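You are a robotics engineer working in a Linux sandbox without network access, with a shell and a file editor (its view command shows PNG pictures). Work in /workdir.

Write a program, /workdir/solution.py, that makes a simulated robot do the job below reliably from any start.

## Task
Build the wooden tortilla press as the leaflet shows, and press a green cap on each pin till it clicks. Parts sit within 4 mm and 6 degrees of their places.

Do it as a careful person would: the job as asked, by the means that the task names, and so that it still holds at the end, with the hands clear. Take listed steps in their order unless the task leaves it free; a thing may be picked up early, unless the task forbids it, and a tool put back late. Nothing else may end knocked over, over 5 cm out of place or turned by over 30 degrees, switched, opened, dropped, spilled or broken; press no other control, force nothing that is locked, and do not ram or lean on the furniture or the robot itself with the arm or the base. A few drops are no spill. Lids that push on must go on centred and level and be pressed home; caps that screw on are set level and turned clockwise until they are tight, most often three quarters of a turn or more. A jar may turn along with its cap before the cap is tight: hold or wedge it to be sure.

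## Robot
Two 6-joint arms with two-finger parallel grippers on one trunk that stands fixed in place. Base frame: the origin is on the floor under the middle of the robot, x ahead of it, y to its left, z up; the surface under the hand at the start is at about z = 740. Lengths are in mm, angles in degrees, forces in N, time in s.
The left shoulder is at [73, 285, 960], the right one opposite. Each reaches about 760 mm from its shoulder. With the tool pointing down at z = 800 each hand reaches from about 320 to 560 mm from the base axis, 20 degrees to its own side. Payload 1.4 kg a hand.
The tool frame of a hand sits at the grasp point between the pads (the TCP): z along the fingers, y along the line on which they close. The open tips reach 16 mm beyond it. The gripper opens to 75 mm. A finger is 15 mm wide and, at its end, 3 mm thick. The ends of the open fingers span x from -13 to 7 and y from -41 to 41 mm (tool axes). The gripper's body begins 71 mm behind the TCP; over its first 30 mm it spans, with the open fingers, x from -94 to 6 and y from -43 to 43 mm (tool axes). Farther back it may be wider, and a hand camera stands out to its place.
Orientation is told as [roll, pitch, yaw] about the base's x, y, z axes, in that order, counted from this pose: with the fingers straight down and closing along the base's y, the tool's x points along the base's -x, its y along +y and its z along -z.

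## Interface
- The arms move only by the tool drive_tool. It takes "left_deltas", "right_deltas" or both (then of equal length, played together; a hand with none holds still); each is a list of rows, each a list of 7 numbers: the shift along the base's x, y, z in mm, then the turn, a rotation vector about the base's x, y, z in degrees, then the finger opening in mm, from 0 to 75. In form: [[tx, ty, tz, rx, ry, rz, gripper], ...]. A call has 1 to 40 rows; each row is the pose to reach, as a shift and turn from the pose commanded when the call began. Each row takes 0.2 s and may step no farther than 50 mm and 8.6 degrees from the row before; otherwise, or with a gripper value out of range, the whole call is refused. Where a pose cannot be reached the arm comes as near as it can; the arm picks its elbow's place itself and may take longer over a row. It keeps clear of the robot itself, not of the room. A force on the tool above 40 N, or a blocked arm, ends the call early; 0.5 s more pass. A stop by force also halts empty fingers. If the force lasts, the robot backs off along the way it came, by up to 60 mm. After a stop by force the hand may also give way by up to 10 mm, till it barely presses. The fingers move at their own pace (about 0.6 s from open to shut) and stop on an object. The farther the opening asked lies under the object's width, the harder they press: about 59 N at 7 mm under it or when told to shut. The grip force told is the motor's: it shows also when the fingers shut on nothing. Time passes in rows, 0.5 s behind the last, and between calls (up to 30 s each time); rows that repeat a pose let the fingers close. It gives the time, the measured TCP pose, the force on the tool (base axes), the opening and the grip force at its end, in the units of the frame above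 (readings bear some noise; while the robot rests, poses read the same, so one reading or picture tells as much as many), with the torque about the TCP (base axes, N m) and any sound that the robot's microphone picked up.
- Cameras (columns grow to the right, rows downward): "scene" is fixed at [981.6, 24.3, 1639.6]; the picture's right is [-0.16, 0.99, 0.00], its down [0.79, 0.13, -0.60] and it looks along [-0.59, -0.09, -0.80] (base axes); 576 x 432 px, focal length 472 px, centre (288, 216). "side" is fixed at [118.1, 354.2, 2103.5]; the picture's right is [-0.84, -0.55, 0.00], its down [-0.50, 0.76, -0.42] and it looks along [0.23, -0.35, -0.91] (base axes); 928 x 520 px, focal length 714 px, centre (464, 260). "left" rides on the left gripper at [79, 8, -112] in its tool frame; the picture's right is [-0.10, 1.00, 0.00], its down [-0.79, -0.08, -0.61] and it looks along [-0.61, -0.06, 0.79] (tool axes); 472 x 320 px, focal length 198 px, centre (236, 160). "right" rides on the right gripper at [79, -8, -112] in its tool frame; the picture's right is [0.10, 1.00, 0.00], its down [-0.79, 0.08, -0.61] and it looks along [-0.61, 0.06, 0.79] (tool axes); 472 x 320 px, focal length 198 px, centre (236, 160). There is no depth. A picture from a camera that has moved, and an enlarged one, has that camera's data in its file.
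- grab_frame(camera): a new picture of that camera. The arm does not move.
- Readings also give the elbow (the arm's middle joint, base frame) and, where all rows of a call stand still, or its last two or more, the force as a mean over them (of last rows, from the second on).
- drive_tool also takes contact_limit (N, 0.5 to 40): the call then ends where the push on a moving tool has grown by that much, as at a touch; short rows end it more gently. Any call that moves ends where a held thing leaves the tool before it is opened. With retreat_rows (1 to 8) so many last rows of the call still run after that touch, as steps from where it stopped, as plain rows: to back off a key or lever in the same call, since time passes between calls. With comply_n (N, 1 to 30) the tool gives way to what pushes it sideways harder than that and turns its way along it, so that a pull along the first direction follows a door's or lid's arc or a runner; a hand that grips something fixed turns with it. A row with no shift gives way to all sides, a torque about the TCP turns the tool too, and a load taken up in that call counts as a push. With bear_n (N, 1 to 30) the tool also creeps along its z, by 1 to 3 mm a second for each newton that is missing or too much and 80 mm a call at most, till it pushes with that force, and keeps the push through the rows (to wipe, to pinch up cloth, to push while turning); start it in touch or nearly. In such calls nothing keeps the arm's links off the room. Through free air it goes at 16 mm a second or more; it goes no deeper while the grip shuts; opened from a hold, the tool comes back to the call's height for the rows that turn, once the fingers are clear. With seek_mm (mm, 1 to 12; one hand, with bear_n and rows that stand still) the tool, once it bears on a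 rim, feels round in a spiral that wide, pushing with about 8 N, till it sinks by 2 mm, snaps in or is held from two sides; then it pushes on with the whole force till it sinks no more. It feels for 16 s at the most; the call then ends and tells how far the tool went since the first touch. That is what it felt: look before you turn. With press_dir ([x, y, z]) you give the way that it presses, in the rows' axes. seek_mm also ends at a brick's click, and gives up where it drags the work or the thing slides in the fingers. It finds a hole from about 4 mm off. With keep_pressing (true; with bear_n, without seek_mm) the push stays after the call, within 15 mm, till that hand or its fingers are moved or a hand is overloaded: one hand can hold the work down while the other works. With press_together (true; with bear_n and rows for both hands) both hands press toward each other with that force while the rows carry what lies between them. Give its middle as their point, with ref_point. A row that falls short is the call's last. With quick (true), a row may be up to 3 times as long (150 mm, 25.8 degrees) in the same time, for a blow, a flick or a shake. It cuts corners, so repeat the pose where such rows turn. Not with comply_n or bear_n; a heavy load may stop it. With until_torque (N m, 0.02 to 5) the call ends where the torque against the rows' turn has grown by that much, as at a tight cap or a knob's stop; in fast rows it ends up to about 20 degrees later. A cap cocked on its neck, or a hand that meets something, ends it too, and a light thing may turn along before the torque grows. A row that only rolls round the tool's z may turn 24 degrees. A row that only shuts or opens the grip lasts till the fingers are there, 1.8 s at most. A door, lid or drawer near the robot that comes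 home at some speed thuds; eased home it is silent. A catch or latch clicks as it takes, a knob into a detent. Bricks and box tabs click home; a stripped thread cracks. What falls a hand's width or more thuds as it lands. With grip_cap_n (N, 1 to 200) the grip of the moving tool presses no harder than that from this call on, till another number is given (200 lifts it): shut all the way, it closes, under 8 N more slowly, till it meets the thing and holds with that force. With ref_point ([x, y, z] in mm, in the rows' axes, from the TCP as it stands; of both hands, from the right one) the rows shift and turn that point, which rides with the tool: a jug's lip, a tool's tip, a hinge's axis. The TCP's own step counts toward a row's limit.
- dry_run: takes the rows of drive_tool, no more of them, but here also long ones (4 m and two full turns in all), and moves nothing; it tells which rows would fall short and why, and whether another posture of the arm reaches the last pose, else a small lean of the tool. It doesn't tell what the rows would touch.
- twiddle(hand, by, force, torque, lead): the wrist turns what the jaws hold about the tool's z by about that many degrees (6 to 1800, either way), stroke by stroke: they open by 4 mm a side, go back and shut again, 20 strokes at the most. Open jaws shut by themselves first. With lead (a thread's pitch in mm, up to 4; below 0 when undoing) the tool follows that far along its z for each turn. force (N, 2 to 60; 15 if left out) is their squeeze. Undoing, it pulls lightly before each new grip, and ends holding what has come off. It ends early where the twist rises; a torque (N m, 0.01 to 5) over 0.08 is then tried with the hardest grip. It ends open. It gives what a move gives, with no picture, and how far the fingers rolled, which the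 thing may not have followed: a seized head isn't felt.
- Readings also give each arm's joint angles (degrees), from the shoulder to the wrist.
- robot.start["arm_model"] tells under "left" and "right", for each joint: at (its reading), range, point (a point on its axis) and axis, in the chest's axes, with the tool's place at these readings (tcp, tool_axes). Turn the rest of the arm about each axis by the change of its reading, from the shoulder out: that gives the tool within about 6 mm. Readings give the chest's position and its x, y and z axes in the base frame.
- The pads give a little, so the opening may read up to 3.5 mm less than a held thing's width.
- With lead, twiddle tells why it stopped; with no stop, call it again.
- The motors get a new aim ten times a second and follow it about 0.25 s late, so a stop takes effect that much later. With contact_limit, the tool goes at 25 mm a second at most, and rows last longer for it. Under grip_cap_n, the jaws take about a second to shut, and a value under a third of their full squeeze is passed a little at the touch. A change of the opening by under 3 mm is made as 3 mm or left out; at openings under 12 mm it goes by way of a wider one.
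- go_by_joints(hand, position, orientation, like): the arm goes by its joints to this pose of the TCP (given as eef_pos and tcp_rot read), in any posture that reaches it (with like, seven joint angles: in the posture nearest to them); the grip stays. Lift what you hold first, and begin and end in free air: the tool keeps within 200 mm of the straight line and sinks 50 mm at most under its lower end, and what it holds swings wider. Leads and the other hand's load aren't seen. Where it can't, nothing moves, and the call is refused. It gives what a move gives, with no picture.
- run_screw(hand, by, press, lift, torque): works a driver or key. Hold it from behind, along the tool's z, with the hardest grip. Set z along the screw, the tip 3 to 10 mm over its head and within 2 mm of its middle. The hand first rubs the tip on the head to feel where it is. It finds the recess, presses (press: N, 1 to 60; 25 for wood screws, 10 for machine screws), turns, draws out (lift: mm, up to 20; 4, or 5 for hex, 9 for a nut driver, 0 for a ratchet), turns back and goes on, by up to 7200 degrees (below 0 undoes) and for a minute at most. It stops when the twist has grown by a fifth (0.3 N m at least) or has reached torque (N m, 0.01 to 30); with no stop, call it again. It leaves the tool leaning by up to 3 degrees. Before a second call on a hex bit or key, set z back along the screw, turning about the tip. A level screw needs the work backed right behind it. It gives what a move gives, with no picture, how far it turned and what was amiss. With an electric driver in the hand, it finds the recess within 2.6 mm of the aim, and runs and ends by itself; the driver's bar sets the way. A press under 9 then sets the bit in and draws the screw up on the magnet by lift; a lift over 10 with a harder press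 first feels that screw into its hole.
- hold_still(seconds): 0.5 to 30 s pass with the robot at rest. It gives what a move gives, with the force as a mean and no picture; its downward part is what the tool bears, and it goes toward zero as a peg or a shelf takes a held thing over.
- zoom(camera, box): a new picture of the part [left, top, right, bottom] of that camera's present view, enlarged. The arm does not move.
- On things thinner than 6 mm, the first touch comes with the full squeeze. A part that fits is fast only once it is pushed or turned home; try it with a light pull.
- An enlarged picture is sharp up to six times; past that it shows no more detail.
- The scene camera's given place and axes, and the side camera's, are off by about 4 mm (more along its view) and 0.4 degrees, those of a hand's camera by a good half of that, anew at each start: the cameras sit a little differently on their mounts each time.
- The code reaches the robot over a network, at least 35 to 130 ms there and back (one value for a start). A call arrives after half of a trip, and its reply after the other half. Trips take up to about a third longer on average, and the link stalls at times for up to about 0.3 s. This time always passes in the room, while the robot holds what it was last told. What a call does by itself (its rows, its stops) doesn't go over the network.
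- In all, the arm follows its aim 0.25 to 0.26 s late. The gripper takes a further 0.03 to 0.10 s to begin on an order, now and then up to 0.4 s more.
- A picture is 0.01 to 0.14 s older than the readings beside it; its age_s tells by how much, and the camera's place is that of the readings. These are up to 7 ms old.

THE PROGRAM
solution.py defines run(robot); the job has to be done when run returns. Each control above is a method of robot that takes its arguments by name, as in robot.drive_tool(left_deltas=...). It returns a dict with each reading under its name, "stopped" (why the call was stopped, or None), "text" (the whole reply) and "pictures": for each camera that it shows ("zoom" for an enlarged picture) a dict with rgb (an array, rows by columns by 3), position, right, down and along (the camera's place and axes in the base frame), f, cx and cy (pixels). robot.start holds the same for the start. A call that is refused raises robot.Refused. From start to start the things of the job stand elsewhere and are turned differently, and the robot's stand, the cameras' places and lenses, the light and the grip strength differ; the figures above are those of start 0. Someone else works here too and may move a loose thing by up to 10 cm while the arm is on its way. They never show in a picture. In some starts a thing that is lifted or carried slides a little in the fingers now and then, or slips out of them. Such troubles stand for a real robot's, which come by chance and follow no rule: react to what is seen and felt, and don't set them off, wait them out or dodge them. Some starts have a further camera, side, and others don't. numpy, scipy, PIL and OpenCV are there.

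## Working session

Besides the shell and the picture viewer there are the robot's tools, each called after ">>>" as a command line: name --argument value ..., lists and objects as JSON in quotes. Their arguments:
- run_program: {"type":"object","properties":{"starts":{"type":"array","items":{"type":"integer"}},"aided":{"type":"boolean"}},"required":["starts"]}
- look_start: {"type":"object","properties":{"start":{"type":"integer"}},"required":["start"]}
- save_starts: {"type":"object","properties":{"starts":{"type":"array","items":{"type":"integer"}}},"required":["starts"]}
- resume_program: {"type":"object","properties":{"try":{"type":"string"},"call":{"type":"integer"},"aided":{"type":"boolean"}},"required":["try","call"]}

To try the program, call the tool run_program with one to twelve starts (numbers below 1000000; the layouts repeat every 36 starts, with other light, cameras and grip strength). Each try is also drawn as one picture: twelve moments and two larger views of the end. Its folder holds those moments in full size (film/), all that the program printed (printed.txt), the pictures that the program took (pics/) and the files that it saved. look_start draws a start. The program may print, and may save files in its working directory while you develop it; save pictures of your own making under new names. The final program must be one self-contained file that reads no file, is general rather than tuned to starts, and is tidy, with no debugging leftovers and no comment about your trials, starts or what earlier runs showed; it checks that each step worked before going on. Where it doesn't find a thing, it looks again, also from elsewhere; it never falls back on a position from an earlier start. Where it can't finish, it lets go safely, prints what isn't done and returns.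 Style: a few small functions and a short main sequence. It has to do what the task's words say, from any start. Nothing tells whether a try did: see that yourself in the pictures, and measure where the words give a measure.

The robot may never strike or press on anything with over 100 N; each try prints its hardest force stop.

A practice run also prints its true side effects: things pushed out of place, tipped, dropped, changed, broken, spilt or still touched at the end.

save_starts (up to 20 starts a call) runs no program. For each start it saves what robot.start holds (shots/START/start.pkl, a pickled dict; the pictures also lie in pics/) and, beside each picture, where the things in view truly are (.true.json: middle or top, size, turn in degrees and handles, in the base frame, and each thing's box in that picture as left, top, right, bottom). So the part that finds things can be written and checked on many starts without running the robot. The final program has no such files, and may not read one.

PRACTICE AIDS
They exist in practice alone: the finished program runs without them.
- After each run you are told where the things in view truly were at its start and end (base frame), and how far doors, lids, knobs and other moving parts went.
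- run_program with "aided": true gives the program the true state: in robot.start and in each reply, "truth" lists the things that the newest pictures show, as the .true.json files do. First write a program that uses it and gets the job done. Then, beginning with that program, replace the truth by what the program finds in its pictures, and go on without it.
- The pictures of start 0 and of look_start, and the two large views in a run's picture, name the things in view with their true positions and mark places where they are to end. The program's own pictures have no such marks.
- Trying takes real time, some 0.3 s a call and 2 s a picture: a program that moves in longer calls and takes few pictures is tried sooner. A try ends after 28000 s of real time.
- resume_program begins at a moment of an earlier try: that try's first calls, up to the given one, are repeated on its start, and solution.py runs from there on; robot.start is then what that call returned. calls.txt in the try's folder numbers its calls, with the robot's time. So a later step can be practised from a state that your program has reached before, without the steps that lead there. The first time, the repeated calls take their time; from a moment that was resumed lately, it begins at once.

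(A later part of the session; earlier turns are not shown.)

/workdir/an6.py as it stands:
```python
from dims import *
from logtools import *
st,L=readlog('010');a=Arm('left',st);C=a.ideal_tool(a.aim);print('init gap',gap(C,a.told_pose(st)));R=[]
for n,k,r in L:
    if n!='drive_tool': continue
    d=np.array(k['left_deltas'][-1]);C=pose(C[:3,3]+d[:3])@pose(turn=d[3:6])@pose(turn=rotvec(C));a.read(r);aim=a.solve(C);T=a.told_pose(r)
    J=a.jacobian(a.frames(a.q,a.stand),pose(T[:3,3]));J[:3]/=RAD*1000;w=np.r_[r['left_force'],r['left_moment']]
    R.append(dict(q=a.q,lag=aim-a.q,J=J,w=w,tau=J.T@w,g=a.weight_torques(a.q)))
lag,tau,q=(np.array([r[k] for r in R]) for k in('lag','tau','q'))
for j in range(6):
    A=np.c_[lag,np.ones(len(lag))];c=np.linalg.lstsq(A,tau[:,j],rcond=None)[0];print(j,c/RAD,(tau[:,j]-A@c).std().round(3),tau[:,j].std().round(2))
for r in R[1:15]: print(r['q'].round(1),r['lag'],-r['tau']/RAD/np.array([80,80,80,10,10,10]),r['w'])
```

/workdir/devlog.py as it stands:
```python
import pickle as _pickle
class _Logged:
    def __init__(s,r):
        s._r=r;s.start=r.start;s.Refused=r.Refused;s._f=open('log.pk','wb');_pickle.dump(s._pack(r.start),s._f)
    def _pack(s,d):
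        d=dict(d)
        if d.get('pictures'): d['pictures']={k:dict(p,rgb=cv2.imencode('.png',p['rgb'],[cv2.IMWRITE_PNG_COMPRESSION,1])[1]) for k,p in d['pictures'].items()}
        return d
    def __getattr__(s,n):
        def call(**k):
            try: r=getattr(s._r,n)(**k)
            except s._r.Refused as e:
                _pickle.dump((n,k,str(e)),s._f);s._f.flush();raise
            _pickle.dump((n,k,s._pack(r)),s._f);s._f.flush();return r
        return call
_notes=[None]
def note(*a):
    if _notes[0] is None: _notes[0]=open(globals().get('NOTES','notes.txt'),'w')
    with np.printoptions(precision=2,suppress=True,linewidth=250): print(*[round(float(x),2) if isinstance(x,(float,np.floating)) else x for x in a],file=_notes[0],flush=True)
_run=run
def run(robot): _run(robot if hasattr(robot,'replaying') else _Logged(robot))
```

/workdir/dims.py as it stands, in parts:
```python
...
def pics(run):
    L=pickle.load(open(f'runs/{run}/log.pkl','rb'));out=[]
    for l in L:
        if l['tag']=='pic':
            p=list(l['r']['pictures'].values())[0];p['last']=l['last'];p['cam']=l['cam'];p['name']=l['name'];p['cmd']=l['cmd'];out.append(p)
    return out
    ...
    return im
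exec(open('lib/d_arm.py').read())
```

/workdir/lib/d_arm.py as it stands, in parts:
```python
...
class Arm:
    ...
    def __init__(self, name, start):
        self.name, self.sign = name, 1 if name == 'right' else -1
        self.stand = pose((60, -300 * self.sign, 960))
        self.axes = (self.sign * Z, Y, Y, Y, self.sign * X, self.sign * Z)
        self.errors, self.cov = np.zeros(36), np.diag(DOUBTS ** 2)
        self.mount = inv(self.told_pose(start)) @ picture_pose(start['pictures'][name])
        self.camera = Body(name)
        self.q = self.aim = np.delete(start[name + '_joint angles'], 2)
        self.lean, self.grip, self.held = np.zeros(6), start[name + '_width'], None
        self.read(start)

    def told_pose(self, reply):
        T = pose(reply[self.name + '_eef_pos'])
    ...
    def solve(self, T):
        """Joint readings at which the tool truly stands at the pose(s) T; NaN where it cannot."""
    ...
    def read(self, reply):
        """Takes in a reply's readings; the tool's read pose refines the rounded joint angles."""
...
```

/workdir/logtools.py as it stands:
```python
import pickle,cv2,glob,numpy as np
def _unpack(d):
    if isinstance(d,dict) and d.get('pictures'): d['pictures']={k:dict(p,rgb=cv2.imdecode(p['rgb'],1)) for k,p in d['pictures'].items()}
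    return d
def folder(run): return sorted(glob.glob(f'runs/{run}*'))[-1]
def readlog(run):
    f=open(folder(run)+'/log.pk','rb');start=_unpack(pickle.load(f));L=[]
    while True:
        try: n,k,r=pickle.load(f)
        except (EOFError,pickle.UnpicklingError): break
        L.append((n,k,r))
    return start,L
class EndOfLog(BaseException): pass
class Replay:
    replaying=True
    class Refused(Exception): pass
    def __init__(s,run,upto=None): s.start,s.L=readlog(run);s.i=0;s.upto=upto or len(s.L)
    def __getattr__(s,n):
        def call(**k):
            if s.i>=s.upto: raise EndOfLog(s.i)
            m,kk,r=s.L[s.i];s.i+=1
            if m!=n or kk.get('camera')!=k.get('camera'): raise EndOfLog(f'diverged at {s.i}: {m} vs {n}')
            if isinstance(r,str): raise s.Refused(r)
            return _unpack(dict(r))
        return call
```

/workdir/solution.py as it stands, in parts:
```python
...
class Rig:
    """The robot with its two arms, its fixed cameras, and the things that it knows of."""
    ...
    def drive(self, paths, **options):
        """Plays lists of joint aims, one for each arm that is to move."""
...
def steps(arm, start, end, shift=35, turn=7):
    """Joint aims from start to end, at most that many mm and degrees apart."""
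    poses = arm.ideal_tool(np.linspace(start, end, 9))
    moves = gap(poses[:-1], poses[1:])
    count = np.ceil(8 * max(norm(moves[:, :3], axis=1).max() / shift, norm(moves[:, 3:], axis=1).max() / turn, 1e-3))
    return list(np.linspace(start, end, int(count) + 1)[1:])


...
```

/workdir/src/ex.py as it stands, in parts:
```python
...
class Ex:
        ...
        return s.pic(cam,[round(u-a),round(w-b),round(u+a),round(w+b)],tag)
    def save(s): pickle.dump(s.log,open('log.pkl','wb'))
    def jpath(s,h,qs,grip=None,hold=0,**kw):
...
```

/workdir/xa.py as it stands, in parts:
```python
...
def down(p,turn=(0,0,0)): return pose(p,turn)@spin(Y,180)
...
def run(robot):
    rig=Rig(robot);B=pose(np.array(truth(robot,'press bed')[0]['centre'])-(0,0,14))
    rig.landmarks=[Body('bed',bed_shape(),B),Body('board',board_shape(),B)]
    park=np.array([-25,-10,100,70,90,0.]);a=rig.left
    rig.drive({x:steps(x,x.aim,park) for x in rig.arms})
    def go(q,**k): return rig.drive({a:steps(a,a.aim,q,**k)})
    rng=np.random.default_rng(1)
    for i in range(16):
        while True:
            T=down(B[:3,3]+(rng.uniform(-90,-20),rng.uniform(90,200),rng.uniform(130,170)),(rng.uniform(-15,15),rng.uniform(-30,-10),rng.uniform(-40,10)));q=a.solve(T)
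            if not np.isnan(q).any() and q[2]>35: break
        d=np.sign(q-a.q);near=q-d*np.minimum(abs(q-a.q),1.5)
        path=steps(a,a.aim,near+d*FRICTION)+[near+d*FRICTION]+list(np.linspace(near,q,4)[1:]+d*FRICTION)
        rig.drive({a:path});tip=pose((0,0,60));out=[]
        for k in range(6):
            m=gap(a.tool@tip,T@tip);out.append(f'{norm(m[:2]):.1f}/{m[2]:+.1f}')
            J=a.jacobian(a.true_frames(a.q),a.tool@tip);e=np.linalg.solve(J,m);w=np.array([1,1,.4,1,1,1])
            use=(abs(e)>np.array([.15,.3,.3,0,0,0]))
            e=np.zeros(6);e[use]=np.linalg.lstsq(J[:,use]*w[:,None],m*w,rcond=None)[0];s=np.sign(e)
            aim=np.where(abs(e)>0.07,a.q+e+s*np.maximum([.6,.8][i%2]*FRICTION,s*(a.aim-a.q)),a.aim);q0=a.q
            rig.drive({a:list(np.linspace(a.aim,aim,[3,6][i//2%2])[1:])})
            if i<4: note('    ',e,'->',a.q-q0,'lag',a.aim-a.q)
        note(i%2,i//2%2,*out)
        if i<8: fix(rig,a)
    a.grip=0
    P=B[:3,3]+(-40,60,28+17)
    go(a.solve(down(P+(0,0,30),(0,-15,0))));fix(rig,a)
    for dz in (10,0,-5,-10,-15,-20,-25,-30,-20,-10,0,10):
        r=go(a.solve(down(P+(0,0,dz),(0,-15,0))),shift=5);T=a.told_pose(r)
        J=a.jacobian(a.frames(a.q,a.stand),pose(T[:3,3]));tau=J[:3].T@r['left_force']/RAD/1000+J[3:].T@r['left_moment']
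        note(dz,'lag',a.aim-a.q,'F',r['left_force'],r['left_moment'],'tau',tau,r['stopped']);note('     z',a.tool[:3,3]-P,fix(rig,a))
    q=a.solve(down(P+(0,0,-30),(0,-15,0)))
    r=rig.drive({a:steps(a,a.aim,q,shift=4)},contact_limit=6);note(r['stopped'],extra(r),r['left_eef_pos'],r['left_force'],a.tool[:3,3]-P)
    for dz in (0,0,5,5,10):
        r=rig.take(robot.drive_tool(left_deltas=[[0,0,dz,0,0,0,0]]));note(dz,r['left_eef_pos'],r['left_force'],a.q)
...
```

```bash
cd /workdir && python3 - <<'EOF'
s=open('devlog.py').read()
s=s.replace("'log.pk'","'log.pkl'").replace("dict(p,rgb=cv2.imencode('.png',p['rgb'],[cv2.IMWRITE_PNG_COMPRESSION,1])[1])","dict(p,rgb=None)")
open('devlog.py','w').write(s)
s=open('logtools.py').read()
s=s.replace("""def _unpack(d):
    if isinstance(d,dict) and d.get('pictures'): d['pictures']={k:dict(p,rgb=cv2.imdecode(p['rgb'],1)) for k,p in d['pictures'].items()}
    return d""","""def _unpack(d,run,i):
    d=dict(d)
    if d.get('pictures'): d['pictures']={k:dict(p,rgb=cv2.imread(f'{folder(run)}/pics/{i:03d}_{k}.png')[...,::-1].copy()) for k,p in d['pictures'].items()}
    return d""").replace("log.pk'","log.pkl'").replace("_unpack(pickle.load(f))","_unpack(pickle.load(f),run,0)").replace("_unpack(dict(r))","_unpack(r,s.run,s.i)").replace("s.i=0;","s.i=0;s.run=run;")
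s=s.replace("sorted(glob.glob(f'runs/{run}*'))[-1]","(glob.glob(f'runs/{run}') or sorted(glob.glob(f'runs/{run}*')))[-1]")
open('logtools.py','w').write(s)
s=open('xa.py').read()
s=s.replace("range(16)","range(12)").replace("(rng.uniform(-90,-20),rng.uniform(90,200),rng.uniform(130,170))","(rng.uniform(-90,-20) if i>5 else rng.uniform(-220,-120),rng.uniform(90,200),rng.uniform(130,170))").replace("P=B[:3,3]+(-40,60,28+17)","P=np.array([335,170,752+17.])").replace("go(a.solve(down(P+(0,0,30),(0,-15,0))));fix","go(a.solve(down(P+(0,0,130),(0,-15,0))));go(a.solve(down(P+(0,0,30),(0,-15,0))));fix").replace("if i<4: note","if 0: note")
open('xa.py','w').write(s)
s=open('lib/d_arm.py').read()
s=s.replace("self.q = self.aim = np.delete","self.q = np.delete").replace("        self.read(start)\n","        self.read(start)\n        self.aim = self.q\n")
open('lib/d_arm.py','w').write(s)
EOF
cat lib/[a-e]_*.py xa.py devlog.py > solution.py
```

```text
(no output)
```

>>> run_program --starts '[0]' --aided true

```text
start 0: the program ran to its end; ended at 153 s after 133 calls; force stops 0; side effects: none; picture: runs/011_start0/film.png
truly, at the start (base frame, mm): short post middle [323.0, -274.0, 789.0], turned -169.0 degrees; short post middle [625.0, -337.0, 789.0], turned -86.0 degrees; tall post middle [381.0, -235.0, 802.0], turned -84.0 degrees; tall post middle [625.0, -265.0, 802.0], turned 90.0 degrees; press lid middle [545.0, 231.0, 775.0], turned 5.0 degrees; press lever middle [387.0, -24.0, 764.0], turned -90.0 degrees; hinge pin middle [485.0, -305.0, 762.0], turned -90.0 degrees; hinge pin middle [485.0, -375.0, 762.0], turned -90.0 degrees; pin cap middle [386.0, -305.0, 762.0], turned -90.0 degrees; pin cap middle [386.0, -375.0, 762.0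], turned -90.0 degrees; tortilla press work board middle [477.0, -95.0, 753.0], turned -90.0 degrees; press bed middle [542.0, -95.0, 766.0], turned -90.0 degrees; folded teal t-shirt middle [463.0, -668.0, 771.0], turned -89.0 degrees; folded white t-shirt middle [461.0, -665.0, 750.0], turned -91.0 degrees
truly, at the end (base frame, mm): short post middle [323.0, -274.0, 789.0], turned -169.0 degrees; short post middle [625.0, -337.0, 789.0], turned -86.0 degrees; tall post middle [381.0, -235.0, 802.0], turned -84.0 degrees; tall post middle [625.0, -265.0, 802.0], turned 90.0 degrees; press lid middle [545.0, 231.0, 775.0], turned 5.0 degrees; press lever middle [387.0, -24.0, 764.0], turned -90.0 degrees; hinge pin middle [485.0, -305.0, 762.0], turned -90.0 degrees; hinge pin middle [485.0, -375.0, 762.0], turned -90.0 degrees; pin cap middle [386.0, -305.0, 762.0], turned -90.0 degrees; pin cap middle [386.0, -375.0, 762.0], turned -90.0 degrees; tortilla press work board middle [477.0, -95.0, 753.0], turned -90.0 degrees; press bed middle [542.0, -95.0, 766.0], turned -90.0 degrees; folded teal t-shirt middle [463.0, -668.0, 771.0], turned -89.0 degrees; folded white t-shirt middle [461.0, -665.0, 750.0], turned -91.0 degrees
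```

```bash
cd /workdir && cat $(ls -d runs/* | tail -1)/notes.txt | cut -c1-330; sed -i "s/readlog('010')/readlog('011')/; s/for n,k,r in L:/for n,k,r in L[:-14]:/" an6.py; python3 an6.py | cut -c1-200
```

```text
0 0 3.7/-0.9 1.1/-2.0 0.1/-1.5 0.0/-1.5 0.1/-1.5 0.2/-1.5
1 0 1.5/+0.5 0.6/+0.4 1.2/+0.4 1.1/-0.9 0.9/-1.7 1.1/-2.1
0 1 3.9/-1.1 0.7/-0.2 0.7/+0.0 1.3/+0.2 0.9/+0.7 0.7/+0.8
1 1 1.0/-1.0 1.3/-0.6 2.9/+0.4 0.5/-0.3 0.2/-0.4 3.0/-0.7
0 0 4.8/-1.2 1.5/-1.7 0.8/-1.5 3.2/-0.5 2.5/-0.2 2.3/-0.1
1 0 1.9/-0.0 0.7/-0.6 4.0/+0.5 2.0/-2.8 1.6/-2.6 1.0/-0.9
0 1 6.1/-4.6 1.3/+0.1 0.3/-0.3 0.8/+0.0 0.2/+0.3 0.5/+0.7
1 1 3.7/+3.2 1.7/+0.3 3.0/-2.7 6.7/-7.8 1.8/+1.4 1.9/-0.5
0 0 7.1/-3.3 2.0/-1.7 1.5/-1.3 1.1/-1.2 1.0/-1.2 0.2/-0.8
1 0 2.2/-0.2 1.4/+0.6 4.1/+1.5 1.4/-0.3 1.1/-0.8 1.0/-0.9
0 1 3.3/+1.4 0.8/+1.3 0.6/+1.2 4.1/-2.2 1.3/-0.8 1.6/-1.1
1 1 2.1/+1.3 0.4/+2.1 1.3/+1.1 4.0/-5.8 0.5/-0.4 5.4/+1.0
10 lag [ 0.22  1.    0.38 -0.88  0.53  0.15] F [0.0, 1.0, 2.9] [-0.02, 0.09, -0.02] tau [-0.26 -0.7  -0.34  0.09  0.09 -0.05] None
     z [ 2.08 -1.33 15.96] [-0.58  0.96  0.96 -0.18 -0.05 -0.18]
0 lag [ 0.29  0.92  0.46 -0.65  0.52  0.13] F [1.1, 0.8, 3.2] [0.0, 0.06, -0.04] tau [-0.34 -1.   -0.85 -0.2   0.17 -0.07] None
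     z [ 3.4  -1.63  5.76] [-0.19  0.07  0.37 -0.03 -0.   -0.04]
-5 lag [ 0.3   0.76  0.68 -0.9   0.52  0.1 ] F [0.8, 1.0, 2.4] [-0.03, 0.04, 0.0] tau [-0.39 -0.73 -0.56 -0.12  0.17 -0.03] None
     z [ 3.55 -1.7   0.57] [-0.1   0.04  0.33 -0.04 -0.02 -0.02]
-10 lag [ 0.25  1.63  0.89 -1.91  0.46  0.09] F [-0.5, 0.8, 8.7] [-0.02, 0.14, 0.01] tau [-0.16 -2.28 -1.23  0.04  0.01 -0.01] None
     z [ 3.82 -1.95  0.14] [ 0.08  0.18  0.04 -0.03 -0.01 -0.03]
-15 lag [ 0.27  2.57  1.03 -2.92  0.45  0.15] F [-1.1, 1.2, 13.3] [0.04, 0.19, 0.01] tau [-0.19 -3.42 -1.74  0.14  0.06 -0.04] None
     z [ 3.96 -1.86 -0.21] [ 0.06  0.22 -0.08 -0.03  0.01 -0.03]
-20 lag [ 0.29  3.49  1.21 -4.    0.46  0.16] F [-2.6, 2.9, 18.3] [0.04, 0.25, 0.02] tau [-0.47 -4.43 -1.74  0.55  0.19 -0.1 ] None
     z [ 4.05 -1.86 -0.59] [ 0.07  0.32 -0.17 -0.04 -0.   -0.03]
-25 lag [ 0.27  4.44  1.36 -5.09  0.43  0.14] F [-5.4, 2.9, 24.3] [0.05, 0.33, 0.03] tau [-0.08 -5.63 -1.73  1.05 -0.04 -0.09] None
     z [ 4.05 -1.98 -0.95] [ 0.03  0.4  -0.2  -0.07  0.   -0.04]
-30 lag [ 0.28  5.4   1.49 -6.17  0.46  0.13] F [-6.4, 3.4, 30.4] [0.12, 0.31, 0.04] tau [-0.09 -7.18 -2.4   1.15  0.03 -0.12] None
     z [ 4.04 -2.02 -1.32] [-0.04  0.44 -0.2  -0.09 -0.01 -0.05]
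-20 lag [ 0.29  3.6   1.26 -4.03  0.44  0.12] F [-4.6, 2.3, 22.2] [0.08, 0.17, 0.04] tau [-0.04 -5.34 -1.89  0.74  0.03 -0.07] None
     z [ 4.38 -2.03 -0.63] [ 0.12  0.33 -0.54  0.02 -0.01  0.01]
-10 lag [ 0.28  1.76  0.97 -1.99  0.36  0.12] F [0.2, 0.8, 11.4] [0.02, 0.12, 0.0] tau [-0.25 -3.19 -2.03 -0.2   0.11 -0.03] None
     z [ 4.5  -1.83  0.85] [ 0.   -0.35  0.14  0.07  0.    0.03]
0 lag [ 0.25 -0.06  0.48  0.29  0.39  0.12] F [1.4, 0.1, 3.6] [0.0, 0.03, -0.05] tau [-0.17 -1.25 -1.2  -0.38  0.1  -0.05] None
     z [ 4.26 -1.9   1.28] [-0.01 -0.49  0.23  0.08  0.01  0.04]
10 lag [ 0.28 -1.33 -0.11  0.91  0.43  0.19] F [2.4, -0.8, -2.6] [-0.07, -0.03, 0.01] tau [-0.12  0.22 -0.64 -0.6   0.01  0.07] None
     z [-0.98  0.87  3.46] [-0.17 -0.55  0.21  0.08 -0.04  0.03]
stopped in row 7 (left hand): the force on the tool changed by as much as was asked; the commanded pose now lies on the row's line, as far along as the tool got ["left joints allow a turn about the tool's z of: [150.0, -90.0]", "stopped in row 7 (left hand): the force on the tool changed by as much as was asked; the commanded po
0 [339.5, 159.8, 771.9] [1.0, 0.1, 1.4] [ 26.86  21.5  131.48  10.56  97.48  27.93]
0 [339.5, 159.8, 771.9] [1.6, -0.5, 0.5] [ 26.86  21.5  131.48  10.56  97.48  27.93]
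5 [339.5, 159.7, 772.4] [3.2, -0.6, -2.5] [ 26.89  21.4  131.49  10.6   97.48  27.94]
5 [335.8, 161.7, 775.6] [1.5, -0.8, -2.8] [ 26.87  20.63 131.48  12.2   97.47  27.89]
10 [332.2, 163.4, 784.1] [0.5, 1.2, -2.4] [ 26.86  18.73 131.39  14.71  97.43  27.88]
["left joints allow a turn about the tool's z of: [150.0, -90.0]"] [336.6, 163.3, 770.2] [-7.5, 1.9, 14.1] 148.3 [ 26.52  22.41 130.3   12.9   97.36  27.48]
0 [336.6, 163.3, 770.2] [-7.5, 2.1, 13.9] [ 26.52  22.41 130.3   12.9   97.36  27.48]
0 [336.6, 163.3, 770.2] [-7.5, 1.6, 14.5] [ 26.49  22.41 130.3   12.9   97.3   27.41]
5 [336.6, 163.3, 770.5] [-6.8, 2.5, 9.7] [ 26.49  22.37 130.27  12.98  97.3   27.41]
5 [336.5, 163.1, 771.2] [-4.0, -0.1, 6.1] [ 26.52  22.26 130.22  13.13  97.3   27.43]
10 [337.9, 162.7, 772.2] [-1.4, -0.1, -2.1] [ 26.48  22.19 129.98  13.3   97.29  27.4 ]
20 [343.9, 160.0, 791.6] [-0.6, -0.4, -2.3] [ 26.43  19.12 128.49  16.6   97.29  27.39]Traceback (most recent call last):
  File "/workdir/an6.py", line 3, in <module>
    st,L=readlog('011');a=Arm('left',st);C=a.ideal_tool(a.aim);print('init gap',gap(C,a.told_pose(st)));R=[]
         ~~~~~~~^^^^^^^
  File "/workdir/logtools.py", line 8, in readlog
    f=open(folder(run)+'/log.pkl','rb');start=_unpack(pickle.load(f),run,0);L=[]
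FileNotFoundError: [Errno 2] No such file or directory: 'runs/011_start0/log.pkl'
```

```bash
cd /workdir && ls -la runs/011_start0 | head -12; cat devlog.py | head -5; grep -n "log.pk" solution.py; tail -2 runs/011_start0/printed.txt; grep -o "stopped in row.*" runs/011_start0/notes.txt | cut -c200-700
```

```text
total 1476
drwxr-xr-x  4 agent agent    4096 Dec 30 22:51 .
drwxr-xr-x 14 agent agent    4096 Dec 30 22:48 ..
-rw-r--r--  1 agent agent    2868 Jan  1  1970 calls.txt
drwxr-xr-x  2 agent agent    4096 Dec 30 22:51 film
-rw-r--r--  1 agent agent 1448812 Jan  1  1970 film.png
-rw-r--r--  1 agent agent    4600 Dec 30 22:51 notes.txt
drwxr-xr-x  2 agent agent    4096 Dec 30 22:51 pics
-rw-r--r--  1 agent agent       0 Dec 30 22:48 printed.txt
-rw-r--r--  1 agent agent   31499 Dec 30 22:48 solution.py
import pickle as _pickle
class _Logged:
    def __init__(s,r):
        s._r=r;s.start=r.start;s.Refused=r.Refused;s._f=open('log.pkl','wb');_pickle.dump(s._pack(r.start),s._f)
    def _pack(s,d):
613:        s._r=r;s.start=r.start;s.Refused=r.Refused;s._f=open('log.pkl','wb');_pickle.dump(s._pack(r.start),s._f)
ool's z of: [150.0, -90.0]", "stopped in row 7 (left hand): the force on the tool changed by as much as was asked; the commanded pose now lies on the row's line, as far along as the tool got"] [339.5, 159.8, 771.9] [0.8, 0.5, 1.5] [ 3.27 -1.55  0.99]
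```

```bash
cd /workdir && sed -i "s/hasattr(robot,'replaying')/type(robot).__name__=='Replay'/" devlog.py && cat > xb.py <<'EOF'
def run(robot):
    rig=Rig(robot);P=np.array([15,15,95,45,90,0.]);Q=np.array([-10,35,60,50,110,30.])
    rig.drive({x:steps(x,x.aim,P) for x in rig.arms})
    def both(path,tag):
        r=rig.drive({a:path for a in rig.arms});note(tag,*[a.aim-a.q for a in rig.arms],*[a.q-C for a in rig.arms])
    C=P;amp=np.array([.4,1,1,1,1,1])
    for t in list(np.arange(0,2.5,.2))+list(np.arange(2.2,-2.5,-.2)): both([C+t*amp],f'{t:+.1f}')
    for C in (P,Q):
        rig.drive({x:steps(x,x.aim,C) for x in rig.arms})
        for d in (1,-1,1,-1):
            both([C-d*amp*2.5]*2+list(np.linspace(C-d*amp*2.5,C+d*amp,8)),f'ramp{d:+d}')
        for d in (1,-1,1,-1):
            both([C+d*amp*k*(-1)**i for i,k in enumerate([3,2.6,2.2,1.9,1.6,1.3,1,.7,.4])]+[C],f'dith{d:+d}')
        for d in (1,-1,1,-1):
            both([C+d*amp*k*(-1)**i for i,k in enumerate([2.4,2,1.7,1.4,1.1,.8]) for _ in(0,1)]+[C],f'dit2{d:+d}')
EOF
cat lib/[a-e]_*.py xb.py devlog.py > solution.py
```

```text
(no output)
```

>>> run_program --starts '[0]' --aided true

```text
start 0: the program crashed; ended at 42 s after 44 calls; force stops 0; side effects: none; picture: runs/012_start0/film.png
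truly, at the start (base frame, mm): short post middle [323.0, -274.0, 789.0], turned -169.0 degrees; short post middle [625.0, -337.0, 789.0], turned -86.0 degrees; tall post middle [381.0, -235.0, 802.0], turned -84.0 degrees; tall post middle [625.0, -265.0, 802.0], turned 90.0 degrees; press lid middle [545.0, 231.0, 775.0], turned 5.0 degrees; press lever middle [387.0, -24.0, 764.0], turned -90.0 degrees; hinge pin middle [485.0, -305.0, 762.0], turned -90.0 degrees; hinge pin middle [485.0, -375.0, 762.0], turned -90.0 degrees; pin cap middle [386.0, -305.0, 762.0], turned -90.0 degrees; pin cap middle [386.0, -375.0, 762.0], turned -90.0 degrees; tortilla press work board middle [477.0, -95.0, 753.0], turned -90.0 degrees; press bed middle [542.0, -95.0, 766.0], turned -90.0 degrees; folded teal t-shirt middle [463.0, -668.0, 771.0], turned -89.0 degrees; folded white t-shirt middle [461.0, -665.0, 750.0], turned -91.0 degrees
truly, at the end (base frame, mm): short post middle [323.0, -274.0, 789.0], turned -169.0 degrees; short post middle [625.0, -337.0, 789.0], turned -86.0 degrees; tall post middle [381.0, -235.0, 802.0], turned -84.0 degrees; tall post middle [625.0, -265.0, 802.0], turned 90.0 degrees; press lid middle [545.0, 231.0, 775.0], turned 5.0 degrees; press lever middle [387.0, -24.0, 764.0], turned -90.0 degrees; hinge pin middle [485.0, -305.0, 762.0], turned -90.0 degrees; hinge pin middle [485.0, -375.0, 762.0], turned -90.0 degrees; pin cap middle [386.0, -305.0, 762.0], turned -90.0 degrees; pin cap middle [386.0, -375.0, 762.0], turned -90.0 degrees; tortilla press work board middle [477.0, -95.0, 753.0], turned -90.0 degrees; press bed middle [542.0, -95.0, 766.0], turned -90.0 degrees; leaflet middle [831.0, -162.0, 873.0], turned -89.0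 degrees
Traceback (most recent call last):
  File "solution.py", line 597, in run
    def run(robot): _run(robot if type(robot).__name__=='Replay' else _Logged(robot))
                    ~~~~^^^^^^^^^^^^^^^^^^^^^^^^^^^^^^^^^^^^^^^^^^^^^^^^^^^^^^^^^^^^^
  File "solution.py", line 574, in run
    both([C+d*amp*k*(-1)**i for i,k in enumerate([3,2.6,2.2,1.9,1.6,1.3,1,.7,.4])]+[C],f'dith{d:+d}')
    ~~~~^^^^^^^^^^^^^^^^^^^^^^^^^^^^^^^^^^^^^^^^^^^^^^^^^^^^^^^^^^^^^^^^^^^^^^^^^^^^^^^^^^^^^^^^^^^^^
  File "solution.py", line 566, in both
    r=rig.drive({a:path for a in rig.arms});note(tag,*[a.aim-a.q for a in rig.arms],*[a.q-C for a in rig.arms])
  File "solution.py", line 537, in drive
    reply = self.take(self.robot.drive_tool(**rows, **options))
                      ~~~~~~~~~~~~~~~~~~~~~^^^^^^^^^^^^^^^^^^^
  File "solution.py", line 587, in call
    try: r=getattr(s._r,n)(**k)
           ~~~~~~~~~~~~~~~^^^^^
Refused: row 1 steps farther than a row can; nothing moved
```

```bash
cd /workdir && cat $(ls -d runs/* | tail -1)/notes.txt | sed 's/ 0\./ ./g; s/-0\./-./g; s/  */ /g' | awk -F']' 'NR<=37 {print $1"]"$2"]"} NR>37 {split($1,a,"[");print a[1],$3"]"$4"]"}'
```

```text
+0.0 [-.12 -1.36 .87 -1.04 -.62 -.59] [-.03 1. .95 -1.25 .32 .46]
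+0.2 [-.14 -1. .23 -.5 -.47 -.39] [ .01 1.02 .49 -.62 .41 .69]
+0.4 [-.02 -.81 .39 -.2 -.23 -.21] [ .03 1.03 .49 -.42 .31 .62]
+0.6 [-.03 -.63 .59 -.02 -.09 -.01] [ .05 1.11 .47 -.21 .38 .75]
+0.8 [ .1 -.41 .5 .21 .12 .17] [ .12 .83 .72 -.08 .29 .51]
+1.0 [ .06 -.27 .51 .37 .21 .31] [0.19 1.02 .6 .12 .37 .61]
+1.2 [ .12 -.07 .67 .57 .45 .5 ] [0.25 1.08 .51 .32 .42 .8 ]
+1.4 [0.14 .11 .81 .59 .6 .67] [0.25 .67 .58 .52 .47 .77]
+1.6 [0.25 .33 .22 .77 .66 .4 ] [0.33 .89 .21 .7 .6 .83]
+1.8 [0.3 .5 .42 .74 .82 .58] [0.23 1.01 .41 .73 .6 .79]
+2.0 [0.33 .7 .51 .89 .59 .66] [0.35 1.08 .5 .9 .77 .87]
+2.2 [0.4 .87 .62 .91 .59 .62] [0.14 .79 .71 .49 .39 .49]
+2.4 [0.47 .94 .71 .79 .77 .61] [0.24 .96 .62 .62 .58 .6 ]
+2.2 [0.38 .78 .48 .5 .57 .41] [0.14 .77 .41 .41 .33 .39]
+2.0 [0.28 .51 .35 .22 .32 .2 ] [0.11 .57 .2 .2 .22 .22]
+1.8 [0.22 .38 .12 .04 .17 .01] [0.03 .37 .02 .01 .02 .01]
+1.6 [ .16 .18 -.07 -.15 .03 -.13] [-.08 .19 -.19 -.17 -.22 -.2 ]
+1.4 [ .07 -.01 -.26 -.36 -.17 -.34] [-.02 . -.39 -.32 -.21 -.28]
+1.2 [ .07 -.23 -.4 -.6 -.31 -.5 ] [-.01 -.19 -.6 -.52 -.31 -.49]
+1.0 [ .09 -.39 -.62 -.52 -.39 -.31] [-.03 -.37 -.78 -.69 -.29 -.32]
+0.8 [-.02 -.58 -.79 -.73 -.59 -.53] [-.1 -.59 -.91 -.72 -.49 -.52]
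+0.6 [-.07 -.81 -.86 -.75 -.49 -.42] [-.26 -.79 -.61 -.92 -.7 -.7 ]
+0.4 [-.06 -.95 -.89 -.8 -.62 -.53] [-.27 -.91 -.72 -1. -.67 -.53]
+0.2 [-.14 -1.13 -.71 -.93 -.8 -.58] [-.33 -1.12 -.9 -.99 -.62 -.68]
-.0 [-.17 -1.28 -.86 -.57 -.71 -.51] [-.4 -1.31 -.99 -.9 -.8 -.77]
-.2 [-.2 -1.49 -.56 -.71 -.8 -.69] [-.18 -1.34 -.78 -.77 -.34 -.39]
-.4 [-.27 -1.05 -.77 -.33 -.62 -.5 ] [-.23 -1.28 -1. -.72 -.5 -.38]
-.6 [-.34 -1.23 -.92 -.48 -.68 -.5 ] [-.32 -1.22 -1.12 -.73 -.73 -.49]
-.8 [-.38 -1.43 -.62 -.62 -.71 -.59] [-.21 -1.24 -.79 -.57 -.42 -.65]
-1.0 [-.45 -1.59 -.42 -.81 -.62 -.51] [-.28 -1.36 -.99 -.73 -.61 -.8 ]
-1.2 [-.48 -1.51 -.58 -.79 -.71 -.39] [-.29 -1.37 -.86 -.84 -.56 -.4 ]
-1.4 [-.4 -1.22 -.72 -.59 -.48 -.33] [-.36 -1.32 -.86 -.68 -.8 -.6 ]
-1.6 [-.38 -1.42 -.83 -.74 -.47 -.3 ] [-.22 -1.17 -1.06 -.48 -.54 -.79]
-1.8 [-.43 -1.35 -.87 -.7 -.71 -.49] [-.22 -1.39 -.78 -.61 -.31 -.48]
-2.0 [-.48 -1.51 -.9 -.9 -.81 -.49] [-.31 -1.14 -1. -.62 -.47 -.6 ]
-2.2 [-.32 -1.63 -.59 -.99 -.57 -.44] [-.25 -1.3 -.66 -.77 -.54 -.69]
-2.4 [-.23 -1.31 -.81 -.57 -.39 -.38] [-.28 -1.47 -.69 -.9 -.39 -.41]
ramp+1   [0.04 .1 .1 .5 .58 .59] [0.09 .15 .19 .34 .37 .28]
ramp-1   [ .09 .47 -.27 -.07 -.29 -.39] [-.15 .37 -.19 -.17 -.5 -.5 ]
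ramp+1   [ . -.07 .41 .28 .5 .43] [-.02 .01 .38 .29 .31 .23]
ramp-1   [ .04 .31 .08 -.21 -.3 -.51] [-.07 .18 .13 -.38 -.42 -.51]
```

```bash
cd /workdir && python3 - <<'EOF'
import json,glob,numpy as np
for s in range(18):
    T={}
    for f in glob.glob(f'shots/{s}/pics/*.true.json'):
        for t in json.load(open(f))['things']: T[(t['name'],tuple(t['centre']))]=t
    b=np.array([t['centre'] for t in T.values() if t['name']=='press bed'][0])
    o=f'{s} bed {b[:2].astype(int)}'
    for t in sorted(T.values(),key=lambda t:t['name']):
        n=t['name']
        if any(k in n for k in('pin','bed','board','teal','white')): continue
        c=(np.array(t['centre'])-b).astype(int);o+=f" {n.split()[-1 if 'post' not in n else 0][:5]}({c[0]},{c[1]},{int(t['yaw'])}{'/%d'%t['tilt'] if t['tilt'] else ''})"
    print(o)
EOF
```

```text
0 bed [542 -95] lever(-155,71,-90) lid(3,326,5) short(-219,-179,-169) short(83,-242,-86) tall(-161,-140,-84) tall(83,-170,90)
1 bed [492  55] leafl(245,-123,-91) lever(-155,71,-90) lid(40,290,-103) short(-138,-326,-167) short(-6,-176,-13) tall(-55,-358,-121) tall(6,-416,146)Traceback (most recent call last):
  File "<stdin>", line 11, in <module>
KeyError: 'yaw'
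```

```bash
cd /workdir && python3 - <<'EOF'
import json,glob,numpy as np
for s in range(18):
    T={}
    for f in glob.glob(f'shots/{s}/pics/*.true.json'):
        for t in json.load(open(f))['things']: T[(t['name'],tuple(t['centre']))]=t
    b=np.array([t['centre'] for t in T.values() if t['name']=='press bed'][0])
    o=f'{s} bed {b[:2].astype(int)}'
    for t in sorted(T.values(),key=lambda t:t['name']):
        n=t['name']
        if any(k in n for k in('pin','bed','board','teal','white')): continue
        c=(np.array(t['centre'])-b).astype(int);o+=f" {n.split()[-1 if 'post' not in n else 0][:5]}({c[0]},{c[1]},{int(t.get('yaw',0))}{'/%d z%d'%(t['tilt'],t['centre'][2]) if t.get('tilt') else ''})"
    print(o)
    if s in(1,):print([t for t in T.values() if t['name'] in('leaflet',) or 'shirt' in t['name']])
EOF
```

```text
0 bed [542 -95] lever(-155,71,-90) lid(3,326,5) short(-219,-179,-169) short(83,-242,-86) tall(-161,-140,-84) tall(83,-170,90)
1 bed [492  55] leafl(245,-123,-91) lever(-155,71,-90) lid(40,290,-103) short(-138,-326,-167) short(-6,-176,-13) tall(-55,-358,-121) tall(6,-416,146)
[{'name': 'folded teal t-shirt', 'centre': [413.0, -518.0, 771.0], 'size': [189.0, 229.0, 21.0], 'yaw': -89.0, 'tilt': 0, 'foot_top_z': [761.0, 782.0], 'box': [0, 160, 38, 204]}, {'name': 'folded white t-shirt', 'centre': [411.0, -515.0, 750.0], 'size': [189.0, 229.0, 21.0], 'yaw': -91.0, 'tilt': 0, 'foot_top_z': [738.0, 762.0], 'box': [0, 141, 45, 194]}, {'name': 'leaflet', 'centre': [737.0, -68.0, 873.0], 'size': [420.0, 193.0, 265.0], 'yaw': -91.0, 'tilt': 0, 'foot_top_z': [740.0, 1005.0], 'box': [117, 210, 284, 320]}]
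2 bed [492 -45] lever(-179,56,-73) lid(42,287,178) short(94,-336,-8) short(-88,-384,36) tall(-124,-321,7) tall(-128,-167,-78) t-shi(168,-556,0)
3 bed [542 -95] lever(-200,113,-97) lid(28,281,36) short(-95,-391,13) short(-143,-111,-114) tall(-157,-355,-100) tall(34,-451,-42/64 z767)
4 bed [492 155] lever(-155,72,-90) lid(-15,286,-90) short(-39,-377,-161) short(-226,-38,48) tall(114,-150,2) tall(-79,-392,-94) t-shi(168,-556,0)
5 bed [542   5] lever(-194,-9,-95) lid(55,276,90) short(-35,-378,159) short(-98,-382,-133) tall(168,-247,-63/90 z747) tall(-199,-325,-5)
6 bed [442 -45] lever(-145,-10,103) lid(34,282,14) short(-77,-415,177) short(19,-415,-148) tall(-217,-275,-143) tall(-113,-318,18)
7 bed [542  55] lever(-164,155,-92) lid(-13,233,-179) short(117,-276,3/90 z747) short(-219,-322,-121) tall(87,-340,-88) tall(-74,-338,46)
8 bed [492 -45] lever(-175,216,-78) lid(46,296,-109) short(-17,-389,21) short(-96,-168,28) tall(70,-417,3) tall(-74,-396,-21)
9 bed [442 205] leafl(293,-22,-93) lever(-167,167,82) lid(23,288,10) short(-144,-86,20) short(118,-45,51) tall(18,-419,-31) tall(78,-475,-14/90 z749) t-shi(168,-556,0)
10 bed [442   5] leafl(235,85,-90) lever(-182,-17,103) lid(-46,278,95) short(-45,-379,154) short(-1,-384,-101) tall(137,-252,-106/90 z756) tall(119,-408,-177)
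11 bed [542 -95] lever(-151,187,93) lid(28,307,10) short(-203,-112,-14) short(153,-418,-141/90 z747) tall(-195,-205,-132) tall(113,-204,-130)
12 bed [492 -45] lever(-178,92,-99) lid(-1,282,78) short(-153,-162,-167) short(141,-215,75/90 z747) tall(115,22,-58) tall(114,-418,-31)
13 bed [492 155] lever(-213,128,-91) lid(37,279,159) short(-159,-383,-10) short(-201,-47,-151) tall(-113,-9,86) tall(-211,-325,-97)
14 bed [492 -45] lever(-155,72,-90) lid(28,248,-9) short(140,-348,-70/90 z747) short(-115,-171,-34) tall(-220,-208,51) tall(93,-302,175)
15 bed [492 -45] lever(-190,165,-79) lid(2,312,-132) short(95,-395,-95) short(-83,-377,29) tall(163,-298,-87/90 z747) tall(-200,-155,-121)
16 bed [492  55] leafl(243,106,-85) lever(-176,21,103) lid(-83,286,162) short(-3,-352,10) short(89,-280,-21) tall(-181,-349,155) tall(3,-393,167)
17 bed [542   5] lever(-209,105,97) lid(39,268,-85) short(181,-376,166/90 z756) short(-116,-315,-178) tall(-64,-370,9) tall(-16,-328,-47)
```

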